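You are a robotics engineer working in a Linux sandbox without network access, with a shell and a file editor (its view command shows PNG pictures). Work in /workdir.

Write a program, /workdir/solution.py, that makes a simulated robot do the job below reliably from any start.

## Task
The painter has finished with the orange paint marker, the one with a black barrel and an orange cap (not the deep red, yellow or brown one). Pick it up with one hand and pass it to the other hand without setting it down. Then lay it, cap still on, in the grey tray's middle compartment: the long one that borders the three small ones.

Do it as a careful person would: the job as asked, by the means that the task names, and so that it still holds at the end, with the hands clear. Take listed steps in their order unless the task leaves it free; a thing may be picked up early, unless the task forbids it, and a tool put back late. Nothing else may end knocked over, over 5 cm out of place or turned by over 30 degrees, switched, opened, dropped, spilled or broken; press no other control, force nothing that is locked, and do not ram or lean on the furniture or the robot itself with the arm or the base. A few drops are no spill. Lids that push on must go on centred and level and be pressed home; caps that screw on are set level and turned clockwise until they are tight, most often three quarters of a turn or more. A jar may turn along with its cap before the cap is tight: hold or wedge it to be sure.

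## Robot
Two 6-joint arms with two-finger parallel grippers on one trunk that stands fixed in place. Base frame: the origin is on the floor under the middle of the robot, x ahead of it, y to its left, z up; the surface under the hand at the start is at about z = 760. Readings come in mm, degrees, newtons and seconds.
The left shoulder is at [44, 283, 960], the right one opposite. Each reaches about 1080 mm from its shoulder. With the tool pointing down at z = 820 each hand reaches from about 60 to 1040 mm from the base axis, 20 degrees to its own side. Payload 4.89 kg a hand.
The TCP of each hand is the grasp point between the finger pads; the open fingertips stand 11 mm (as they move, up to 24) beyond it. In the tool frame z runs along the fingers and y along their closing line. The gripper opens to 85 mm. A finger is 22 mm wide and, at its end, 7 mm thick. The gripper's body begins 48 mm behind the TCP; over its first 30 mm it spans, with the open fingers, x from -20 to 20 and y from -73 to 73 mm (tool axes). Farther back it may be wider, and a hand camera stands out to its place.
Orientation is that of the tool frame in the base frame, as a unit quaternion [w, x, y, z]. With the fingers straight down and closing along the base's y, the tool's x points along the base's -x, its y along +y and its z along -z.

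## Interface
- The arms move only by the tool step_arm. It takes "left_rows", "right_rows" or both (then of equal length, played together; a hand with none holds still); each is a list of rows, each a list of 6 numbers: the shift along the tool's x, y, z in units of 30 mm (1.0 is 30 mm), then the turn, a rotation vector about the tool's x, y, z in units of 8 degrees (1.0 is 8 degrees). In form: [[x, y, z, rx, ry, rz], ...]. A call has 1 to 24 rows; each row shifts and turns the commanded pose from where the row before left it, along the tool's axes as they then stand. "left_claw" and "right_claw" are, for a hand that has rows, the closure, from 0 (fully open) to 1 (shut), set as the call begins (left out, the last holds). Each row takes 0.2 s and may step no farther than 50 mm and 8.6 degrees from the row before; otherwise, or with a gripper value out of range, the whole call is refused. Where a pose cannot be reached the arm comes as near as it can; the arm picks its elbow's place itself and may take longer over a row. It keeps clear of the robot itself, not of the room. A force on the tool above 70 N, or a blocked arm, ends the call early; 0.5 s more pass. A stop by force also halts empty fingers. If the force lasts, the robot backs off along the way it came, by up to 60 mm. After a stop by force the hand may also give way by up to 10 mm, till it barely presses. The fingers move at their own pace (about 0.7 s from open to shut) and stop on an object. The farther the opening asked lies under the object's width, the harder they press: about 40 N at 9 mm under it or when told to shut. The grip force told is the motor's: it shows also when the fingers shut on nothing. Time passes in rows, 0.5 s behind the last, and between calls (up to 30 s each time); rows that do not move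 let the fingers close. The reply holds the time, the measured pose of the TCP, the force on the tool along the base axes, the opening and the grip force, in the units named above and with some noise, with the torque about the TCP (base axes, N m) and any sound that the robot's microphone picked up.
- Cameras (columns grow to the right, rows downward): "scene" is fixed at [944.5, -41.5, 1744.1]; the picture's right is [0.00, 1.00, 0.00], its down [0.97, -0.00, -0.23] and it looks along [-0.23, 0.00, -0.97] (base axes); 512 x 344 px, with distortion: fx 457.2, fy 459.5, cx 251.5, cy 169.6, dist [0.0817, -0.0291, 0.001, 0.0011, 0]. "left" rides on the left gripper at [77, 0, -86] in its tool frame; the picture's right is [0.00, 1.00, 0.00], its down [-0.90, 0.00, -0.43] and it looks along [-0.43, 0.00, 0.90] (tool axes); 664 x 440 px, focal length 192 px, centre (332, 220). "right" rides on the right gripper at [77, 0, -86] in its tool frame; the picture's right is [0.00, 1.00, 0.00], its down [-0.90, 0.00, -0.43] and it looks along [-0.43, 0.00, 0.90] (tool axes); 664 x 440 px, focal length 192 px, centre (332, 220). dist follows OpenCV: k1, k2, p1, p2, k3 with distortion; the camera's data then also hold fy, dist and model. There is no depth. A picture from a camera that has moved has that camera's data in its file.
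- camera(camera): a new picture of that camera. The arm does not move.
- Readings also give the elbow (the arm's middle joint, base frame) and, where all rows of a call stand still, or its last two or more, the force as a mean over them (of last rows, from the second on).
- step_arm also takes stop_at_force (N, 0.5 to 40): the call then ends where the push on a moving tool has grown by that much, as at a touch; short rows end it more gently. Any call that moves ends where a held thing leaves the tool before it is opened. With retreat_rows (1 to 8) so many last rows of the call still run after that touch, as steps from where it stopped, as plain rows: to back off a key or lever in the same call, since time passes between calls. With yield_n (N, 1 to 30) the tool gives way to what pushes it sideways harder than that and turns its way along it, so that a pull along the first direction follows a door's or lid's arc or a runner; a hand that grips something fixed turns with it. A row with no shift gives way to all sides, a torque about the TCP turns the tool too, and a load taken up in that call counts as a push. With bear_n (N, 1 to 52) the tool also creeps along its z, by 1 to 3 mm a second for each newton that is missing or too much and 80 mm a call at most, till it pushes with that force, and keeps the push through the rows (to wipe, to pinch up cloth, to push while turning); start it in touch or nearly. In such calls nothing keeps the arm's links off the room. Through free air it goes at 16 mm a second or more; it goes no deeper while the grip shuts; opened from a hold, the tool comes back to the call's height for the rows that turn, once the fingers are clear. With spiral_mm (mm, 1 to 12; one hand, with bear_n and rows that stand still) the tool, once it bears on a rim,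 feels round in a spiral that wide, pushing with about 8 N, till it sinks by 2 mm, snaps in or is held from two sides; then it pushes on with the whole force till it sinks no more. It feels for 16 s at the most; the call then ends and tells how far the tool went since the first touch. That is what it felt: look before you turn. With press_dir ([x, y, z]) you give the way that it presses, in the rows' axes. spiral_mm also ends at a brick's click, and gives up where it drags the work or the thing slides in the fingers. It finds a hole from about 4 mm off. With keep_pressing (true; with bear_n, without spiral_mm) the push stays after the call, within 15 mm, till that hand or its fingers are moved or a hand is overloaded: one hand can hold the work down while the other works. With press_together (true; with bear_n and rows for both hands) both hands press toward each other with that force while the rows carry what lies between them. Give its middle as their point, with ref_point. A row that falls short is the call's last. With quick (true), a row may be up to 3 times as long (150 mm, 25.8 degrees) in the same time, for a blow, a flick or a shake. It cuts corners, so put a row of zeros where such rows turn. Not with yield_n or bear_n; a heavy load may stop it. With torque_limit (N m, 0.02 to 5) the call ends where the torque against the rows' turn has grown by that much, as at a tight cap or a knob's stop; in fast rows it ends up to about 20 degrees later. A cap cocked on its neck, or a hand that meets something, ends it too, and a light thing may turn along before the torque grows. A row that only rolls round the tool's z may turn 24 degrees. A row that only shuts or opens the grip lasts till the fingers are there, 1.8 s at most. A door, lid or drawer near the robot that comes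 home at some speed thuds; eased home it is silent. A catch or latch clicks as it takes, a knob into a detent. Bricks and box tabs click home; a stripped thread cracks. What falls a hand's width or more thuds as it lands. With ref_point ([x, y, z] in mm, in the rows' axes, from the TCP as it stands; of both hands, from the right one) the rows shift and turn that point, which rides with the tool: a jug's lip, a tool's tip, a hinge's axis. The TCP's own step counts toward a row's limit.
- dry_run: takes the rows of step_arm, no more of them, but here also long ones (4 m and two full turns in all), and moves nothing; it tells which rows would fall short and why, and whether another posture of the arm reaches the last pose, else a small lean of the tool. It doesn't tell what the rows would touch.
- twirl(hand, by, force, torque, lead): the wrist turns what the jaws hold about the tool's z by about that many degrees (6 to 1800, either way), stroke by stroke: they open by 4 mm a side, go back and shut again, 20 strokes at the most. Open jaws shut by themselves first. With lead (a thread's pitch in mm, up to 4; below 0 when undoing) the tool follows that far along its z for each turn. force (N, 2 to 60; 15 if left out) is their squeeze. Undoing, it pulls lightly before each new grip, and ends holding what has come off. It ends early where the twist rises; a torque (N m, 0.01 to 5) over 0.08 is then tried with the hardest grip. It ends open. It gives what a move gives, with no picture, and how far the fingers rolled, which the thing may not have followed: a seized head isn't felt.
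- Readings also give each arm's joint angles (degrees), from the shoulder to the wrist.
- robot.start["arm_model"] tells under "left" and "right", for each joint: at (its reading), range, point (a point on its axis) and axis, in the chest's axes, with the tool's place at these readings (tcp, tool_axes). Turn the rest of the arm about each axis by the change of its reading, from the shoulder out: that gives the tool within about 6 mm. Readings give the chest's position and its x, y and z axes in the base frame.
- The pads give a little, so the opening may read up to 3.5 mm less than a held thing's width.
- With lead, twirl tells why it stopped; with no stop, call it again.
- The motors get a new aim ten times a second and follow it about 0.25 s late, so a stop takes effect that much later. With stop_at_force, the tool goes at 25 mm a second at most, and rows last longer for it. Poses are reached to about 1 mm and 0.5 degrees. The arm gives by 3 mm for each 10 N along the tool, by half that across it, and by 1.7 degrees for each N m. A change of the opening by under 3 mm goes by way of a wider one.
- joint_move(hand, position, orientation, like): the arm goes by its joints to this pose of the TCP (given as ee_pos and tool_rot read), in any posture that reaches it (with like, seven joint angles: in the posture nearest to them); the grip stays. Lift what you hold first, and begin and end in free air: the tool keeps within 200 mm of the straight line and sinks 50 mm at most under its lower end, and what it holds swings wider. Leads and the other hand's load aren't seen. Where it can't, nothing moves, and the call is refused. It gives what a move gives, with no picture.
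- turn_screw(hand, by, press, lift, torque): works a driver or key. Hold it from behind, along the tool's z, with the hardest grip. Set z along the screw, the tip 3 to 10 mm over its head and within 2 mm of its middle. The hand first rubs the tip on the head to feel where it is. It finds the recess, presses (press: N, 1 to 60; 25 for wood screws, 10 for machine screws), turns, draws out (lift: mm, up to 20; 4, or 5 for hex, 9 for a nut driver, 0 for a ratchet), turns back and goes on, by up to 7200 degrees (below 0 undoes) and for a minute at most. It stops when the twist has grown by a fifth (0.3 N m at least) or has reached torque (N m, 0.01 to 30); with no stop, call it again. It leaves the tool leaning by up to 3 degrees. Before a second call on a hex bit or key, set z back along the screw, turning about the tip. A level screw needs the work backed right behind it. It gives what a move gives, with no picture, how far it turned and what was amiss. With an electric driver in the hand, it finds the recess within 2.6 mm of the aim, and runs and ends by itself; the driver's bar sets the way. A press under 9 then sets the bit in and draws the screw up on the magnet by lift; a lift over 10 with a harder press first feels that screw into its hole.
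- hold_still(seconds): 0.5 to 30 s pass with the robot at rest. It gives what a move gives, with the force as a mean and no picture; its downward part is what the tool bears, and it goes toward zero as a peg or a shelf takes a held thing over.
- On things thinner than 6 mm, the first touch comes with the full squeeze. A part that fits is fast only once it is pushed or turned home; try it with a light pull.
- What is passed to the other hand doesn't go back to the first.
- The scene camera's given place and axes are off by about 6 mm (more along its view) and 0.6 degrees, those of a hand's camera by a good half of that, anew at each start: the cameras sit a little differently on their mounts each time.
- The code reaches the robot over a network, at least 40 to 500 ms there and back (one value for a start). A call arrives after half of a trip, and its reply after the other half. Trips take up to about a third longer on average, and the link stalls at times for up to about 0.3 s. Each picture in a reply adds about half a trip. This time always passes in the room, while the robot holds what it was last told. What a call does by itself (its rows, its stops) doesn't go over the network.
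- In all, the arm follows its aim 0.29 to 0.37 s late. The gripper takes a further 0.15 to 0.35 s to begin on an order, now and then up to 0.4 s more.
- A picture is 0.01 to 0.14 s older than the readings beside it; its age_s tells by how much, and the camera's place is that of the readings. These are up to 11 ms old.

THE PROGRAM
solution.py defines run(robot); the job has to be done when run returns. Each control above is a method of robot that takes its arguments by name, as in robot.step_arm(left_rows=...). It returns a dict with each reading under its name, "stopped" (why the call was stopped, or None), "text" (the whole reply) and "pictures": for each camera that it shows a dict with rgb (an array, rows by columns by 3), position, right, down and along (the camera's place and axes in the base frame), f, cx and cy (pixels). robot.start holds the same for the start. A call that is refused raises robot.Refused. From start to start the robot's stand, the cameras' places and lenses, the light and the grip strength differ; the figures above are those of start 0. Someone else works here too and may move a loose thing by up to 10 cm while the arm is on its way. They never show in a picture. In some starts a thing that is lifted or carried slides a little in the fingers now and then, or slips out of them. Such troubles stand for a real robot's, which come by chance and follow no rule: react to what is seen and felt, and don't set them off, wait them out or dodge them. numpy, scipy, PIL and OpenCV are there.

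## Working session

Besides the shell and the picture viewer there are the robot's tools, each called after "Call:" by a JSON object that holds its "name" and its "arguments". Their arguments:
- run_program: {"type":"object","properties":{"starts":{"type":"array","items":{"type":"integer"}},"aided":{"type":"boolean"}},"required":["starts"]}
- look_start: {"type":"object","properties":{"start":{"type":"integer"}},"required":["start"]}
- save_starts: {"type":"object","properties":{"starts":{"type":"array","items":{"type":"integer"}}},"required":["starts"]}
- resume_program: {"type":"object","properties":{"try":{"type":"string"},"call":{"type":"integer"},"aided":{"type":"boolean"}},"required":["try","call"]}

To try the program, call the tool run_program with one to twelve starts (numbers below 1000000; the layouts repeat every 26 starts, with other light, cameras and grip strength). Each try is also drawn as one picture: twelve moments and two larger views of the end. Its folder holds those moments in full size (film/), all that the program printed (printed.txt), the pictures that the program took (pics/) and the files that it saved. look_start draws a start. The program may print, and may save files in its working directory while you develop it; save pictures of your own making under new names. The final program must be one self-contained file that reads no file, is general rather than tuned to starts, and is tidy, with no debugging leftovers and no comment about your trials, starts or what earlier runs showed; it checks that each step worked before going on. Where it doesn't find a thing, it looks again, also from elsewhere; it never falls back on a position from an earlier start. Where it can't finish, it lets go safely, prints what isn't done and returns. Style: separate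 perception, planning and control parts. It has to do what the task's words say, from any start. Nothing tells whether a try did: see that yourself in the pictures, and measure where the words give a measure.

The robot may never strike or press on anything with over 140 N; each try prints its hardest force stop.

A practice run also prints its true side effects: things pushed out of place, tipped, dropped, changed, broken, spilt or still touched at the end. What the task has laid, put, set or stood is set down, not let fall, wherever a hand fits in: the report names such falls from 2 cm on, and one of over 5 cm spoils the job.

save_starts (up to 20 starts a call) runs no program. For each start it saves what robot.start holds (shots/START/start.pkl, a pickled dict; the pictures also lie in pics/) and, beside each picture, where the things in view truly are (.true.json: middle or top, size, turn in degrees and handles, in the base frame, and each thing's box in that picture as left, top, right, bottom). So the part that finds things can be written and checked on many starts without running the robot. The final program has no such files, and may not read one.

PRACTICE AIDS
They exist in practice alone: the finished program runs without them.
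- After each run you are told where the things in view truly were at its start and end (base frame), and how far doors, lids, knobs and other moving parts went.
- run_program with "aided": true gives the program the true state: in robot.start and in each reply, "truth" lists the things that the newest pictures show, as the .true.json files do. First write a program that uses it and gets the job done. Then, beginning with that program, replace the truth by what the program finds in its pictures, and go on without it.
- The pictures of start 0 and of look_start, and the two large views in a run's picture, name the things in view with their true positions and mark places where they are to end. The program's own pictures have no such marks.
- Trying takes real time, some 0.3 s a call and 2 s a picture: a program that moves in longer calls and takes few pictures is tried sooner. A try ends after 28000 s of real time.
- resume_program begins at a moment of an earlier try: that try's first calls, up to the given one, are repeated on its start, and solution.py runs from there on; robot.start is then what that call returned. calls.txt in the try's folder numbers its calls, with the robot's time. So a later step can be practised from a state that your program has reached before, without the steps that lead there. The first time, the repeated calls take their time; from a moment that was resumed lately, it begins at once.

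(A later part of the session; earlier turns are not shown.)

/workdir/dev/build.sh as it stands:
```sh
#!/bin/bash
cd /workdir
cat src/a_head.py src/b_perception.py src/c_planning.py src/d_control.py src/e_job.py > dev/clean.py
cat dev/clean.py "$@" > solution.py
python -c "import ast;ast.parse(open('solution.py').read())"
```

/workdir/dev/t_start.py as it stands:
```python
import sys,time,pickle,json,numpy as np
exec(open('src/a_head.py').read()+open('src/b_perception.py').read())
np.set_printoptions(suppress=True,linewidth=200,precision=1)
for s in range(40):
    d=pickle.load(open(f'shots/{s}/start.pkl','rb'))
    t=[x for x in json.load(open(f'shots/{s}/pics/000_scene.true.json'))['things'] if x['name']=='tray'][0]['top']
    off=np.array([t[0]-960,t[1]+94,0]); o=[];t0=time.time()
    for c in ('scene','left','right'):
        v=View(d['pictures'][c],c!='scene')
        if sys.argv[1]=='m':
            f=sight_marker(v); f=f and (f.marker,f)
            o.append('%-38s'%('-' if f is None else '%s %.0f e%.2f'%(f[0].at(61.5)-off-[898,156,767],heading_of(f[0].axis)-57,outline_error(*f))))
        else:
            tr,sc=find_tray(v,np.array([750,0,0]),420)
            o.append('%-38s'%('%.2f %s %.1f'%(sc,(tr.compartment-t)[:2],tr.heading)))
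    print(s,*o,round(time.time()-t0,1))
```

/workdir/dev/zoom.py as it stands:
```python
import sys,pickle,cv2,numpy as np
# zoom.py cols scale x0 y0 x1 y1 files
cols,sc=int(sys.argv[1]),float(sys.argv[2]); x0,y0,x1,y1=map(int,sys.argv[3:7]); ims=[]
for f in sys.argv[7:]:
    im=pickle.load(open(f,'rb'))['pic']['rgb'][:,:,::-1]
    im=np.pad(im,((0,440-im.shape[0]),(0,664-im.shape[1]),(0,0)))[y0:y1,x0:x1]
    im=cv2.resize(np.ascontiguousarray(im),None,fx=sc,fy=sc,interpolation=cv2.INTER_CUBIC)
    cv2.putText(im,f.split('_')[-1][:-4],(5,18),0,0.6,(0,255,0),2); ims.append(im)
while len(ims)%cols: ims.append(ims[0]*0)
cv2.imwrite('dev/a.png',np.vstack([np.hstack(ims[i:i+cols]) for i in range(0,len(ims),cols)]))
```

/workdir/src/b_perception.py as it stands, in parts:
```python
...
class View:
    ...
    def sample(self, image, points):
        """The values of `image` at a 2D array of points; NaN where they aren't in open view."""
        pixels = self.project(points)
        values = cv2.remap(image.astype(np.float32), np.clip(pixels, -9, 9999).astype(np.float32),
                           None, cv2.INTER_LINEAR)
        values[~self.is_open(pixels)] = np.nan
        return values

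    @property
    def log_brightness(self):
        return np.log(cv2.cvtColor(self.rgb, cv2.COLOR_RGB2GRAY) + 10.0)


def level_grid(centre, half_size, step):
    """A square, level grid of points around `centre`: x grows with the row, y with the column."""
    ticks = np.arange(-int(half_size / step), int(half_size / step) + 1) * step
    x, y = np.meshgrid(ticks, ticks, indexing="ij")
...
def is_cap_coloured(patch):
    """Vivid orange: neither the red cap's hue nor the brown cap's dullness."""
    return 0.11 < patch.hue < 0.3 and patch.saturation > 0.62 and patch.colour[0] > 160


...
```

```bash
cd /workdir && python - <<'E'
p='src/b_perception.py'; s=open(p).read()
s=s.replace("return 0.11 < patch.hue < 0.3 and patch.saturation > 0.62 and patch.colour[0] > 160","return 0.12 < patch.hue < 0.3 and patch.saturation > 0.55 and patch.chroma > 107")
s=s.replace('''    @property
    def saturation(self):
        return 1.0 - self.colour[2] / self.colour[0]
''','''    @property
    def chroma(self):
        return self.colour[0] - self.colour[2]

    @property
    def saturation(self):
        return self.chroma / self.colour[0]
''')
open(p,'w').write(s)
E
dev/build.sh dev/log.py; python dev/t_all.py 013 014 | cut -c1-110 | sed -n '7,8p;10,11p;17,18p'; python dev/t_start.py m | cut -c1-120 | awk '{print $2}' | grep -c '^-$'; python dev/t_one.py dev/x_4.pkl | cut -c1-100
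```

```text
7 24 24 R 227-251 hue 0.18-0.23 sat>0.72 err<0.06 dark<0.21 ring>14 d<15.3
8 24 24 R 226-252 hue 0.18-0.23 sat>0.72 err<0.06 dark<0.21 ring>14 d<15.3
10 24 24 R 200-254 hue 0.19-0.25 sat>0.67 err<0.05 dark<0.15 ring>34 d<2.6
11 24 24 R 209-254 hue 0.20-0.23 sat>0.70 err<0.06 dark<0.15 ring>43 d<2.2
17 24 24 R 199-250 hue 0.18-0.21 sat>0.82 err<0.07 dark<0.17 ring>19 d<13.2
18 2 2 R 200-226 hue 0.20-0.20 sat>0.83 err<0.05 dark<0.17 ring>25 d<8.2
0
dev/x_4.pkl [329.21 177.88] [330.24 263.1 ] err 0.027 ring 0.51 lift -0.5 True [[44.19 22.47 34.45 1
```

Call:
{"name": "run_program", "arguments": {"starts": [201,202,203,204,205,206,207,208,209,210,211,212]}}

```text
start 201: the program ran to its end; ended at 110 s after 61 calls; force stops 0; side effects: none; picture: runs/019_start201/film.png
truly, at the start (base frame, mm): orange paint marker middle [848.0, 106.0, 767.0], turned -123.0 degrees; tray top [910.0, -144.0, 764.0], turned 0.0 degrees; drawing pencil middle [570.0, -200.0, 764.0], turned -90.0 degrees; ruler middle [500.0, -200.0, 761.0], turned -90.0 degrees; title card middle [675.0, -275.0, 762.0]; eraser middle [700.0, -170.0, 766.0], turned -164.0 degrees; ink pad middle [710.0, -425.0, 768.0], turned -90.0 degrees; pink marker cap middle [778.0, 261.0, 768.0], turned 147.0 degrees; plum paint marker middle [744.0, 362.0, 767.0], turned -125.0 degrees; daisy sketch card middle [690.0, -85.0, 762.0]; paper test strip middle [762.0, 119.0, 761.0]; white paint marker middle [758.0, 349.0, 768.0], turned -155.0 degrees; pink paint marker middle [806.0, 211.0, 766.0], turned -110.0 degrees; stained backing sheet middle [776.0, 330.0, 760.0]; plum marker cap middle [763.0, 407.0, 769.0], turned -126.0 degrees; white marker cap middle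 [775.0, 394.0, 769.0], turned -155.0 degrees
truly, at the end (base frame, mm): orange paint marker middle [893.0, -143.0, 771.0], turned -90.0 degrees; tray top [910.0, -145.0, 764.0], turned 0.0 degrees; ruler middle [500.0, -200.0, 761.0], turned -90.0 degrees; drawing pencil middle [570.0, -200.0, 764.0], turned -90.0 degrees; title card middle [675.0, -275.0, 762.0]; ink pad middle [710.0, -425.0, 768.0], turned -90.0 degrees; plum paint marker middle [744.0, 362.0, 767.0], turned -125.0 degrees; white paint marker middle [758.0, 349.0, 768.0], turned -155.0 degrees; eraser middle [700.0, -170.0, 766.0], turned -164.0 degrees; plum marker cap middle [763.0, 407.0, 769.0], turned -126.0 degrees; stained backing sheet middle [776.0, 330.0, 760.0]; pink marker cap middle [778.0, 261.0, 768.0], turned 147.0 degrees; white marker cap middle [775.0, 394.0, 769.0], turned -155.0 degrees; daisy sketch card middle [690.0, -85.0, 762.0]; flower painting middle [818.0, 334.0, 762.0]; dark blue marker cap middle [792.0, 478.0, 767.0], turned -37.0 degrees
truly, parts that move: desk lamp switch slides from 0 (shut) to 2 (open) mm: -0 at the start, -0 to -0 on the way, -0 at the end
Done: the orange marker lies in the tray's middle compartment.
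calls 61 pics 18 cpu 7 clock 109.9

start 202: the program ran to its end; ended at 104 s after 61 calls; force stops 0; side effects: none; picture: runs/019_start202/film.png
truly, at the start (base frame, mm): orange paint marker middle [898.0, 156.0, 767.0], turned -123.0 degrees; tray top [960.0, -94.0, 764.0], turned 0.0 degrees; title card middle [725.0, -225.0, 762.0]; ink pad middle [760.0, -375.0, 768.0], turned -90.0 degrees; plum paint marker middle [794.0, 412.0, 767.0], turned -125.0 degrees; white paint marker middle [808.0, 399.0, 768.0], turned -155.0 degrees; eraser middle [750.0, -120.0, 766.0], turned -164.0 degrees; plum marker cap middle [813.0, 457.0, 769.0], turned -126.0 degrees; drawing pencil middle [620.0, -150.0, 764.0], turned -90.0 degrees; white marker cap middle [825.0, 444.0, 769.0], turned -155.0 degrees; stained backing sheet middle [826.0, 380.0, 760.0]; pink marker cap middle [828.0, 311.0, 768.0], turned 147.0 degrees; flower painting middle [868.0, 384.0, 762.0]; ruler middle [550.0, -150.0, 761.0], turned -90.0 degrees; wooden stamp middle [885.0, -415.0, 791.0], turned -10.0 degrees; dark blue marker cap middle [842.0, 528.0, 767.0], turned -37.0 degrees
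truly, at the end (base frame, mm): orange paint marker middle [943.0, -93.0, 771.0], turned -89.0 degrees; tray top [960.0, -95.0, 764.0], turned 0.0 degrees; ruler middle [550.0, -150.0, 761.0], turned -90.0 degrees; drawing pencil middle [620.0, -150.0, 764.0], turned -90.0 degrees; ink pad middle [760.0, -375.0, 768.0], turned -90.0 degrees; title card middle [725.0, -225.0, 762.0]; plum paint marker middle [794.0, 412.0, 767.0], turned -125.0 degrees; white paint marker middle [808.0, 399.0, 768.0], turned -155.0 degrees; pink marker cap middle [828.0, 311.0, 768.0], turned 147.0 degrees; eraser middle [750.0, -120.0, 766.0], turned -164.0 degrees; stained backing sheet middle [826.0, 380.0, 760.0]; plum marker cap middle [813.0, 457.0, 769.0], turned -126.0 degrees; white marker cap middle [825.0, 444.0, 769.0], turned -155.0 degrees; paper test strip middle [812.0, 169.0, 761.0]; pink paint marker middle [856.0, 261.0, 766.0], turned -110.0 degrees; flower painting middle [868.0, 384.0, 762.0]
truly, parts that move: desk lamp switch slides from 0 (shut) to 2 (open) mm: -0 at the start, -0 to -0 on the way, -0 at the end
Done: the orange marker lies in the tray's middle compartment.
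calls 61 pics 18 cpu 7 clock 104.1

start 203: the program ran to its end; ended at 101 s after 61 calls; force stops 0; side effects: none; picture: runs/019_start203/film.png
truly, at the start (base frame, mm): orange paint marker middle [798.0, 106.0, 767.0], turned -123.0 degrees; tray top [860.0, -144.0, 764.0], turned 0.0 degrees; title card middle [625.0, -275.0, 762.0]; drawing pencil middle [520.0, -200.0, 764.0], turned -90.0 degrees; ink pad middle [660.0, -425.0, 768.0], turned -90.0 degrees; eraser middle [650.0, -170.0, 766.0], turned -164.0 degrees; plum paint marker middle [694.0, 362.0, 767.0], turned -125.0 degrees; ruler middle [450.0, -200.0, 761.0], turned -90.0 degrees; white paint marker middle [708.0, 349.0, 768.0], turned -155.0 degrees; pink marker cap middle [728.0, 261.0, 768.0], turned 147.0 degrees; stained backing sheet middle [726.0, 330.0, 760.0]; white marker cap middle [725.0, 394.0, 769.0], turned -155.0 degrees; plum marker cap middle [713.0, 407.0, 769.0], turned -126.0 degrees; daisy sketch card middle [640.0, -85.0, 762.0]; pink paint marker middle [756.0, 211.0, 766.0], turned -110.0 degrees; flower painting middle [768.0, 334.0, 762.0]
truly, at the end (base frame, mm): orange paint marker middle [843.0, -141.0, 771.0], turned -90.0 degrees; tray top [860.0, -144.0, 764.0], turned 0.0 degrees; drawing pencil middle [520.0, -200.0, 764.0], turned -90.0 degrees; title card middle [625.0, -275.0, 762.0]; ruler middle [450.0, -200.0, 761.0], turned -90.0 degrees; ink pad middle [660.0, -425.0, 768.0], turned -90.0 degrees; plum paint marker middle [694.0, 362.0, 767.0], turned -125.0 degrees; white paint marker middle [708.0, 349.0, 768.0], turned -155.0 degrees; eraser middle [650.0, -170.0, 766.0], turned -164.0 degrees; plum marker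 cap middle [713.0, 407.0, 769.0], turned -126.0 degrees; stained backing sheet middle [726.0, 330.0, 760.0]; pink marker cap middle [728.0, 261.0, 768.0], turned 147.0 degrees; white marker cap middle [725.0, 394.0, 769.0], turned -155.0 degrees; flower painting middle [768.0, 334.0, 762.0]; dark blue marker cap middle [742.0, 478.0, 767.0], turned -37.0 degrees; pink paint marker middle [756.0, 211.0, 766.0], turned -110.0 degrees
truly, parts that move: desk lamp switch slides from 0 (shut) to 2 (open) mm: -0 at the start, -0 to -0 on the way, -0 at the end
Done: the orange marker lies in the tray's middle compartment.
calls 61 pics 18 cpu 7 clock 101.3

start 204: the program ran to its end; ended at 133 s after 61 calls; force stops 0; side effects: none; picture: runs/019_start204/film.png
truly, at the start (base frame, mm): orange paint marker middle [848.0, 156.0, 767.0], turned -123.0 degrees; tray top [910.0, -94.0, 764.0], turned 0.0 degrees; title card middle [675.0, -225.0, 762.0]; drawing pencil middle [570.0, -150.0, 764.0], turned -90.0 degrees; eraser middle [700.0, -120.0, 766.0], turned -164.0 degrees; ruler middle [500.0, -150.0, 761.0], turned -90.0 degrees; ink pad middle [710.0, -375.0, 768.0], turned -90.0 degrees; pink marker cap middle [778.0, 311.0, 768.0], turned 147.0 degrees; pink paint marker middle [806.0, 261.0, 766.0], turned -110.0 degrees; daisy sketch card middle [690.0, -35.0, 762.0]; white paint marker middle [758.0, 399.0, 768.0], turned -155.0 degrees; paper test strip middle [762.0, 169.0, 761.0]; plum paint marker middle [744.0, 412.0, 767.0], turned -125.0 degrees; stained backing sheet middle [776.0, 380.0, 760.0]; yellow paint marker middle [843.0, 206.0, 767.0], turned -123.0 degrees; flower painting middle [818.0, 384.0,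 762.0]
truly, at the end (base frame, mm): orange paint marker middle [892.0, -90.0, 771.0], turned -90.0 degrees; tray top [910.0, -94.0, 764.0], turned 0.0 degrees; ruler middle [500.0, -150.0, 761.0], turned -90.0 degrees; ink pad middle [710.0, -375.0, 768.0], turned -90.0 degrees; drawing pencil middle [570.0, -150.0, 764.0], turned -90.0 degrees; title card middle [675.0, -225.0, 762.0]; plum paint marker middle [744.0, 412.0, 767.0], turned -125.0 degrees; white paint marker middle [758.0, 399.0, 768.0], turned -155.0 degrees; pink marker cap middle [778.0, 311.0, 768.0], turned 147.0 degrees; stained backing sheet middle [776.0, 380.0, 760.0]; eraser middle [700.0, -120.0, 766.0], turned -164.0 degrees; plum marker cap middle [763.0, 457.0, 769.0], turned -126.0 degrees; white marker cap middle [775.0, 444.0, 769.0], turned -155.0 degrees; paper test strip middle [762.0, 169.0, 761.0]; pink paint marker middle [806.0, 261.0, 766.0], turned -110.0 degrees; flower painting middle [818.0, 384.0, 762.0]
truly, parts that move: desk lamp switch slides from 0 (shut) to 2 (open) mm: -0 at the start, -0 to -0 on the way, -0 at the end
Done: the orange marker lies in the tray's middle compartment.
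calls 61 pics 18 cpu 7 clock 132.7

start 205: the program ran to its end; ended at 111 s after 61 calls; force stops 0; side effects: none; picture: runs/019_start205/film.png
truly, at the start (base frame, mm): orange paint marker middle [898.0, 106.0, 767.0], turned -123.0 degrees; tray top [960.0, -144.0, 764.0], turned 0.0 degrees; drawing pencil middle [620.0, -200.0, 764.0], turned -90.0 degrees; title card middle [725.0, -275.0, 762.0]; ruler middle [550.0, -200.0, 761.0], turned -90.0 degrees; eraser middle [750.0, -170.0, 766.0], turned -164.0 degrees; daisy sketch card middle [740.0, -85.0, 762.0]; ink pad middle [760.0, -425.0, 768.0], turned -90.0 degrees; pink marker cap middle [828.0, 261.0, 768.0], turned 147.0 degrees; plum paint marker middle [794.0, 362.0, 767.0], turned -125.0 degrees; paper test strip middle [812.0, 119.0, 761.0]; white paint marker middle [808.0, 349.0, 768.0], turned -155.0 degrees; pink paint marker middle [856.0, 211.0, 766.0], turned -110.0 degrees; stained backing sheet middle [826.0, 330.0, 760.0]; plum marker cap middle [813.0, 407.0, 769.0], turned -126.0 degrees; white marker cap middle [825.0, 394.0, 769.0], turned -155.0 degrees
truly, at the end (base frame, mm): orange paint marker middle [943.0, -145.0, 771.0], turned -90.0 degrees; tray top [960.0, -146.0, 764.0], turned 0.0 degrees; ruler middle [550.0, -200.0, 761.0], turned -90.0 degrees; drawing pencil middle [620.0, -200.0, 764.0], turned -90.0 degrees; title card middle [725.0, -275.0, 762.0]; ink pad middle [760.0, -425.0, 768.0], turned -90.0 degrees; plum paint marker middle [794.0, 362.0, 767.0], turned -125.0 degrees; eraser middle [750.0, -170.0, 766.0], turned -164.0 degrees; white paint marker middle [808.0, 349.0, 768.0], turned -155.0 degrees; plum marker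 cap middle [813.0, 407.0, 769.0], turned -126.0 degrees; stained backing sheet middle [826.0, 330.0, 760.0]; pink marker cap middle [828.0, 261.0, 768.0], turned 147.0 degrees; white marker cap middle [825.0, 394.0, 769.0], turned -155.0 degrees; daisy sketch card middle [740.0, -85.0, 762.0]; flower painting middle [868.0, 334.0, 762.0]; dark blue marker cap middle [842.0, 478.0, 767.0], turned -37.0 degrees
truly, parts that move: desk lamp switch slides from 0 (shut) to 2 (open) mm: -0 at the start, -0 to -0 on the way, -0 at the end
Done: the orange marker lies in the tray's middle compartment.
calls 61 pics 18 cpu 7 clock 110.7

start 206: the program ran to its end; ended at 108 s after 61 calls; force stops 0; side effects: none; picture: runs/019_start206/film.png
truly, at the start (base frame, mm): orange paint marker middle [848.0, 106.0, 767.0], turned -123.0 degrees; tray top [910.0, -144.0, 764.0], turned 0.0 degrees; ruler middle [500.0, -200.0, 761.0], turned -90.0 degrees; drawing pencil middle [570.0, -200.0, 764.0], turned -90.0 degrees; title card middle [675.0, -275.0, 762.0]; eraser middle [700.0, -170.0, 766.0], turned -164.0 degrees; plum paint marker middle [744.0, 363.0, 767.0], turned -125.0 degrees; white paint marker middle [758.0, 349.0, 768.0], turned -155.0 degrees; pink marker cap middle [778.0, 261.0, 768.0], turned 147.0 degrees; daisy sketch card middle [690.0, -85.0, 762.0]; stained backing sheet middle [776.0, 330.0, 760.0]; plum marker cap middle [763.0, 407.0, 769.0], turned -126.0 degrees; white marker cap middle [775.0, 394.0, 769.0], turned -155.0 degrees; pink paint marker middle [806.0, 211.0, 766.0], turned -110.0 degrees; paper test strip middle [762.0, 119.0, 761.0]; flower painting middle [818.0, 334.0, 762.0]
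truly, at the end (base frame, mm): orange paint marker middle [892.0, -141.0, 771.0], turned -90.0 degrees; tray top [910.0, -144.0, 764.0], turned 0.0 degrees; ruler middle [500.0, -200.0, 761.0], turned -90.0 degrees; drawing pencil middle [570.0, -200.0, 764.0], turned -90.0 degrees; title card middle [675.0, -275.0, 762.0]; ink pad middle [710.0, -425.0, 768.0], turned -90.0 degrees; plum paint marker middle [744.0, 363.0, 767.0], turned -125.0 degrees; white paint marker middle [758.0, 349.0, 768.0], turned -155.0 degrees; eraser middle [700.0, -170.0, 766.0], turned -164.0 degrees; plum marker cap middle [763.0, 407.0, 769.0], turned -126.0 degrees; stained backing sheet middle [776.0, 330.0, 760.0]; white marker cap middle [775.0, 394.0, 769.0], turned -155.0 degrees; pink marker cap middle [778.0, 261.0, 768.0], turned 147.0 degrees; daisy sketch card middle [690.0, -85.0, 762.0]; flower painting middle [818.0, 334.0, 762.0]; dark blue marker cap middle [792.0, 478.0, 767.0], turned -37.0 degrees
truly, parts that move: desk lamp switch slides from 0 (shut) to 2 (open) mm: -0 at the start, -0 to -0 on the way, -0 at the end
Done: the orange marker lies in the tray's middle compartment.
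calls 61 pics 18 cpu 7 clock 108.0

start 207: the program ran to its end; ended at 100 s after 61 calls; force stops 0; side effects: none; picture: runs/019_start207/film.png
truly, at the start (base frame, mm): orange paint marker middle [898.0, 156.0, 767.0], turned -123.0 degrees; tray top [960.0, -94.0, 764.0], turned 0.0 degrees; ruler middle [550.0, -150.0, 761.0], turned -90.0 degrees; plum paint marker middle [794.0, 412.0, 767.0], turned -125.0 degrees; drawing pencil middle [620.0, -150.0, 764.0], turned -90.0 degrees; white paint marker middle [808.0, 399.0, 768.0], turned -155.0 degrees; pink marker cap middle [828.0, 311.0, 768.0], turned 147.0 degrees; stained backing sheet middle [826.0, 380.0, 760.0]; paper test strip middle [812.0, 169.0, 761.0]; plum marker cap middle [813.0, 457.0, 769.0], turned -126.0 degrees; white marker cap middle [825.0, 444.0, 769.0], turned -155.0 degrees; pink paint marker middle [856.0, 261.0, 766.0], turned -110.0 degrees; title card middle [725.0, -225.0, 762.0]; flower painting middle [868.0, 384.0, 762.0]; eraser middle [750.0, -120.0, 766.0], turned -164.0 degrees; yellow paint marker middle [893.0, 206.0, 767.0], turned -123.0 degrees
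truly, at the end (base frame, mm): orange paint marker middle [940.0, -92.0, 771.0], turned -90.0 degrees; tray top [960.0, -94.0, 764.0], turned 0.0 degrees; ruler middle [550.0, -150.0, 761.0], turned -90.0 degrees; drawing pencil middle [620.0, -150.0, 764.0], turned -90.0 degrees; ink pad middle [760.0, -375.0, 768.0], turned -90.0 degrees; title card middle [725.0, -225.0, 762.0]; plum paint marker middle [794.0, 412.0, 767.0], turned -125.0 degrees; white paint marker middle [808.0, 399.0, 768.0], turned -155.0 degrees; pink marker cap middle [828.0, 311.0, 768.0], turned 147.0 degrees; eraser middle [750.0, -120.0, 766.0], turned -164.0 degrees; stained backing sheet middle [826.0, 380.0, 760.0]; plum marker cap middle [813.0, 457.0, 769.0], turned -126.0 degrees; white marker cap middle [825.0, 444.0, 769.0], turned -155.0 degrees; paper test strip middle [812.0, 169.0, 761.0]; pink paint marker middle [856.0, 261.0, 766.0], turned -110.0 degrees; flower painting middle [868.0, 384.0, 762.0]
truly, parts that move: desk lamp switch slides from 0 (shut) to 2 (open) mm: -0 at the start, -0 to -0 on the way, -0 at the end
Done: the orange marker lies in the tray's middle compartment.
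calls 61 pics 18 cpu 7 clock 99.5

start 208: the program ran to its end; ended at 110 s after 61 calls; force stops 0; side effects: none; picture: runs/019_start208/film.png
truly, at the start (base frame, mm): orange paint marker middle [898.0, 156.0, 767.0], turned -123.0 degrees; tray top [960.0, -94.0, 764.0], turned 0.0 degrees; pink marker cap middle [828.0, 311.0, 768.0], turned 147.0 degrees; plum paint marker middle [794.0, 412.0, 767.0], turned -125.0 degrees; white paint marker middle [808.0, 399.0, 768.0], turned -155.0 degrees; stained backing sheet middle [826.0, 380.0, 760.0]; drawing pencil middle [620.0, -150.0, 764.0], turned -90.0 degrees; pink paint marker middle [856.0, 261.0, 766.0], turned -110.0 degrees; ruler middle [550.0, -150.0, 761.0], turned -90.0 degrees; paper test strip middle [812.0, 169.0, 761.0]; white marker cap middle [825.0, 444.0, 769.0], turned -155.0 degrees; plum marker cap middle [813.0, 457.0, 769.0], turned -126.0 degrees; flower painting middle [868.0, 384.0, 762.0]; title card middle [725.0, -225.0, 762.0]; yellow paint marker middle [893.0, 206.0, 767.0], turned -123.0 degrees; yellow marker cap middle [920.0, 246.0, 767.0], turned -123.0 degrees
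truly, at the end (base frame, mm): orange paint marker middle [942.0, -92.0, 771.0], turned -89.0 degrees; tray top [960.0, -94.0, 764.0], turned 0.0 degrees; ruler middle [550.0, -150.0, 761.0], turned -90.0 degrees; drawing pencil middle [620.0, -150.0, 764.0], turned -90.0 degrees; ink pad middle [760.0, -375.0, 768.0], turned -90.0 degrees; title card middle [725.0, -225.0, 762.0]; plum paint marker middle [794.0, 412.0, 767.0], turned -125.0 degrees; white paint marker middle [808.0, 399.0, 768.0], turned -155.0 degrees; pink marker cap middle [828.0, 311.0, 768.0], turned 147.0 degrees; eraser middle [750.0, -120.0, 766.0], turned -164.0 degrees; stained backing sheet middle [826.0, 380.0, 760.0]; plum marker cap middle [813.0, 457.0, 769.0], turned -126.0 degrees; white marker cap middle [825.0, 444.0, 769.0], turned -155.0 degrees; paper test strip middle [812.0, 169.0, 761.0]; pink paint marker middle [856.0, 261.0, 766.0], turned -110.0 degrees; flower painting middle [868.0, 384.0, 762.0]
truly, parts that move: desk lamp switch slides from 0 (shut) to 2 (open) mm: -0 at the start, -0 to -0 on the way, -0 at the end
Done: the orange marker lies in the tray's middle compartment.
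calls 61 pics 18 cpu 7 clock 109.8

start 209: the program ran to its end; ended at 100 s after 60 calls; force stops 0; side effects: none; picture: runs/019_start209/film.png
truly, at the start (base frame, mm): orange paint marker middle [798.0, 106.0, 767.0], turned -123.0 degrees; tray top [860.0, -144.0, 764.0], turned 0.0 degrees; plum paint marker middle [694.0, 362.0, 767.0], turned -125.0 degrees; white paint marker middle [708.0, 349.0, 768.0], turned -155.0 degrees; pink marker cap middle [728.0, 261.0, 768.0], turned 147.0 degrees; stained backing sheet middle [726.0, 330.0, 760.0]; pink paint marker middle [756.0, 211.0, 766.0], turned -110.0 degrees; plum marker cap middle [713.0, 407.0, 769.0], turned -126.0 degrees; title card middle [625.0, -275.0, 762.0]; white marker cap middle [725.0, 394.0, 769.0], turned -155.0 degrees; paper test strip middle [712.0, 119.0, 761.0]; eraser middle [650.0, -170.0, 766.0], turned -164.0 degrees; flower painting middle [768.0, 334.0, 762.0]; drawing pencil middle [520.0, -200.0, 764.0], turned -90.0 degrees; ink pad middle [660.0, -425.0, 768.0], turned -90.0 degrees; yellow paint marker middle [793.0, 156.0, 767.0], turned -123.0 degrees
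truly, at the end (base frame, mm): orange paint marker middle [841.0, -143.0, 771.0], turned -90.0 degrees; tray top [860.0, -145.0, 764.0], turned 0.0 degrees; drawing pencil middle [520.0, -200.0, 764.0], turned -90.0 degrees; title card middle [625.0, -275.0, 762.0]; ruler middle [450.0, -200.0, 761.0], turned -90.0 degrees; ink pad middle [660.0, -425.0, 768.0], turned -90.0 degrees; plum paint marker middle [694.0, 362.0, 767.0], turned -125.0 degrees; white paint marker middle [708.0, 349.0, 768.0], turned -155.0 degrees; eraser middle [650.0, -170.0, 766.0], turned -164.0 degrees; plum marker cap middle [713.0, 407.0, 769.0], turned -126.0 degrees; stained backing sheet middle [726.0, 330.0, 760.0]; pink marker cap middle [728.0, 261.0, 768.0], turned 147.0 degrees; white marker cap middle [725.0, 394.0, 769.0], turned -155.0 degrees; flower painting middle [768.0, 334.0, 762.0]; daisy sketch card middle [640.0, -85.0, 762.0]; dark blue marker cap middle [742.0, 478.0, 767.0], turned -37.0 degrees
truly, parts that move: desk lamp switch slides from 0 (shut) to 2 (open) mm: -0 at the start, -0 to -0 on the way, -0 at the end
Done: the orange marker lies in the tray's middle compartment.
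calls 60 pics 18 cpu 7 clock 99.5

start 210: the program ran to its end; ended at 103 s after 61 calls; force stops 0; side effects: none; picture: runs/019_start210/film.png
truly, at the start (base frame, mm): orange paint marker middle [848.0, 156.0, 767.0], turned -123.0 degrees; tray top [910.0, -94.0, 764.0], turned 0.0 degrees; title card middle [675.0, -225.0, 762.0]; drawing pencil middle [570.0, -150.0, 764.0], turned -90.0 degrees; eraser middle [700.0, -120.0, 766.0], turned -164.0 degrees; ruler middle [500.0, -150.0, 761.0], turned -90.0 degrees; daisy sketch card middle [690.0, -35.0, 762.0]; ink pad middle [710.0, -375.0, 768.0], turned -90.0 degrees; marker tray middle [910.0, -110.0, 777.0], turned 0.0 degrees; paper test strip middle [762.0, 169.0, 761.0]; wooden stamp middle [835.0, -415.0, 791.0], turned -10.0 degrees; gold marker cap middle [852.0, 54.0, 768.0], turned -124.0 degrees; pink marker cap middle [778.0, 311.0, 768.0], turned 147.0 degrees; pink paint marker middle [806.0, 261.0, 766.0], turned -110.0 degrees; plum paint marker middle [744.0, 412.0, 767.0], turned -125.0 degrees; white paint marker middle [758.0, 399.0, 768.0], turned -155.0 degrees
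truly, at the end (base frame, mm): orange paint marker middle [892.0, -83.0, 771.0], turned -2.0 degrees; tray top [910.0, -94.0, 764.0], turned 0.0 degrees; ruler middle [500.0, -150.0, 761.0], turned -90.0 degrees; ink pad middle [710.0, -375.0, 768.0], turned -90.0 degrees; drawing pencil middle [570.0, -150.0, 764.0], turned -90.0 degrees; title card middle [675.0, -225.0, 762.0]; plum paint marker middle [744.0, 412.0, 767.0], turned -125.0 degrees; white paint marker middle [758.0, 399.0, 768.0], turned -155.0 degrees; pink marker cap middle [778.0, 311.0, 768.0], turned 147.0 degrees; stained backing sheet middle [776.0, 380.0, 760.0]; eraser middle [700.0, -120.0, 766.0], turned -164.0 degrees; plum marker cap middle [763.0, 457.0, 769.0], turned -126.0 degrees; white marker cap middle [775.0, 444.0, 769.0], turned -155.0 degrees; paper test strip middle [762.0, 169.0, 761.0]; pink paint marker middle [806.0, 261.0, 766.0], turned -110.0 degrees; flower painting middle [818.0, 384.0, 762.0]
truly, parts that move: desk lamp switch slides from 0 (shut) to 2 (open) mm: -0 at the start, -0 to -0 on the way, -0 at the end
Done: the orange marker lies in the tray's middle compartment.
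calls 61 pics 18 cpu 7 clock 103.1

start 211: the program ran to its end; ended at 102 s after 61 calls; force stops 0; side effects: none; picture: runs/019_start211/film.png
truly, at the start (base frame, mm): orange paint marker middle [898.0, 106.0, 767.0], turned -123.0 degrees; tray top [960.0, -144.0, 764.0], turned 0.0 degrees; ruler middle [550.0, -200.0, 761.0], turned -90.0 degrees; drawing pencil middle [620.0, -200.0, 764.0], turned -90.0 degrees; title card middle [725.0, -275.0, 762.0]; eraser middle [750.0, -170.0, 766.0], turned -164.0 degrees; plum paint marker middle [794.0, 362.0, 767.0], turned -125.0 degrees; ink pad middle [760.0, -425.0, 768.0], turned -90.0 degrees; white paint marker middle [808.0, 349.0, 768.0], turned -155.0 degrees; pink marker cap middle [828.0, 261.0, 768.0], turned 147.0 degrees; stained backing sheet middle [826.0, 330.0, 760.0]; daisy sketch card middle [740.0, -85.0, 762.0]; plum marker cap middle [813.0, 407.0, 769.0], turned -126.0 degrees; white marker cap middle [825.0, 394.0, 769.0], turned -155.0 degrees; pink paint marker middle [856.0, 211.0, 766.0], turned -110.0 degrees; paper test strip middle [812.0, 119.0, 761.0]
truly, at the end (base frame, mm): orange paint marker middle [942.0, -133.0, 771.0], turned -2.0 degrees; tray top [960.0, -144.0, 764.0], turned 0.0 degrees; ruler middle [550.0, -200.0, 761.0], turned -90.0 degrees; drawing pencil middle [620.0, -200.0, 764.0], turned -90.0 degrees; title card middle [725.0, -275.0, 762.0]; ink pad middle [760.0, -425.0, 768.0], turned -90.0 degrees; plum paint marker middle [794.0, 362.0, 767.0], turned -125.0 degrees; eraser middle [750.0, -170.0, 766.0], turned -164.0 degrees; white paint marker middle [808.0, 349.0, 768.0], turned -155.0 degrees; plum marker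 cap middle [813.0, 407.0, 769.0], turned -126.0 degrees; stained backing sheet middle [826.0, 330.0, 760.0]; pink marker cap middle [828.0, 261.0, 768.0], turned 147.0 degrees; white marker cap middle [825.0, 394.0, 769.0], turned -155.0 degrees; daisy sketch card middle [740.0, -85.0, 762.0]; flower painting middle [868.0, 334.0, 762.0]; pink paint marker middle [856.0, 211.0, 766.0], turned -110.0 degrees
truly, parts that move: desk lamp switch slides from 0 (shut) to 2 (open) mm: -0 at the start, -0 to -0 on the way, -0 at the end
Done: the orange marker lies in the tray's middle compartment.
calls 61 pics 18 cpu 7 clock 101.9

start 212: the program ran to its end; ended at 105 s after 61 calls; force stops 0; side effects: none; picture: runs/019_start212/film.png
truly, at the start (base frame, mm): orange paint marker middle [848.0, 106.0, 767.0], turned -123.0 degrees; tray top [910.0, -144.0, 764.0], turned 0.0 degrees; ruler middle [500.0, -200.0, 761.0], turned -90.0 degrees; drawing pencil middle [570.0, -200.0, 764.0], turned -90.0 degrees; title card middle [675.0, -275.0, 762.0]; eraser middle [700.0, -170.0, 766.0], turned -164.0 degrees; ink pad middle [710.0, -425.0, 768.0], turned -90.0 degrees; daisy sketch card middle [690.0, -85.0, 762.0]; paper test strip middle [762.0, 119.0, 761.0]; pink marker cap middle [778.0, 261.0, 768.0], turned 147.0 degrees; plum paint marker middle [744.0, 362.0, 767.0], turned -125.0 degrees; white paint marker middle [758.0, 349.0, 768.0], turned -155.0 degrees; pink paint marker middle [806.0, 211.0, 766.0], turned -110.0 degrees; stained backing sheet middle [776.0, 330.0, 760.0]; wooden stamp middle [835.0, -465.0, 791.0], turned -10.0 degrees; yellow paint marker middle [843.0, 156.0, 767.0], turned -123.0 degrees
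truly, at the end (base frame, mm): orange paint marker middle [893.0, -142.0, 771.0], turned -90.0 degrees; tray top [910.0, -145.0, 764.0], turned 0.0 degrees; ruler middle [500.0, -200.0, 761.0], turned -90.0 degrees; drawing pencil middle [570.0, -200.0, 764.0], turned -90.0 degrees; title card middle [675.0, -275.0, 762.0]; ink pad middle [710.0, -425.0, 768.0], turned -90.0 degrees; plum paint marker middle [744.0, 362.0, 767.0], turned -125.0 degrees; white paint marker middle [758.0, 349.0, 768.0], turned -155.0 degrees; eraser middle [700.0, -170.0, 766.0], turned -164.0 degrees; plum marker cap middle [763.0, 407.0, 769.0], turned -126.0 degrees; stained backing sheet middle [776.0, 330.0, 760.0]; pink marker cap middle [778.0, 261.0, 768.0], turned 147.0 degrees; white marker cap middle [775.0, 394.0, 769.0], turned -155.0 degrees; daisy sketch card middle [690.0, -85.0, 762.0]; flower painting middle [818.0, 334.0, 762.0]; pink paint marker middle [806.0, 211.0, 766.0], turned -110.0 degrees
truly, parts that move: desk lamp switch slides from 0 (shut) to 2 (open) mm: -0 at the start, -0 to -0 on the way, -0 at the end
Done: the orange marker lies in the tray's middle compartment.
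calls 61 pics 18 cpu 7 clock 104.8
```

```bash
cd /workdir && python dev/zoom.py 6 0.9 212 40 452 260 runs/019_start2{01,02,03,04,05,06,07,08,09,10,11,12}/p18.pkl; grep -h "^< lies_in_place" runs/019_*/log.txt; grep -h -A1 "^> calibrate\|< calibrate" runs/019_*/log.txt | grep "< calib" | awk -F'[][]' '{print $2}' | awk -F, '{if ($1==0 && $2==0) z++; n++} END {print n, "calibrations,", z+0, "failed"}'
```

```text
< lies_in_place True tail [ 957.7 -146.   768.6] h180 sl1
< lies_in_place True tail [1006.4  -93.5  767.8] h-180 sl1
< lies_in_place True tail [ 906.4 -140.4  768.7] h180 sl0
< lies_in_place True tail [957.1 -90.7 769.1] h180 sl0
< lies_in_place True tail [1007.1 -146.9  768.6] h-180 sl1
< lies_in_place True tail [ 958.1 -141.5  768.3] h-180 sl1
< lies_in_place True tail [1003.7  -93.8  768.8] h179 sl0
< lies_in_place True tail [1004.9  -92.4  768.2] h-180 sl0
< lies_in_place True tail [ 905.  -144.6  769.4] h180 sl0
< lies_in_place True tail [955.3 -85.4 769.5] h179 sl1
< lies_in_place True tail [1006.  -134.5  769.1] h179 sl1
< lies_in_place True tail [ 956.5 -142.3  768.1] h-180 sl0
24 calibrations, 0 failed
```

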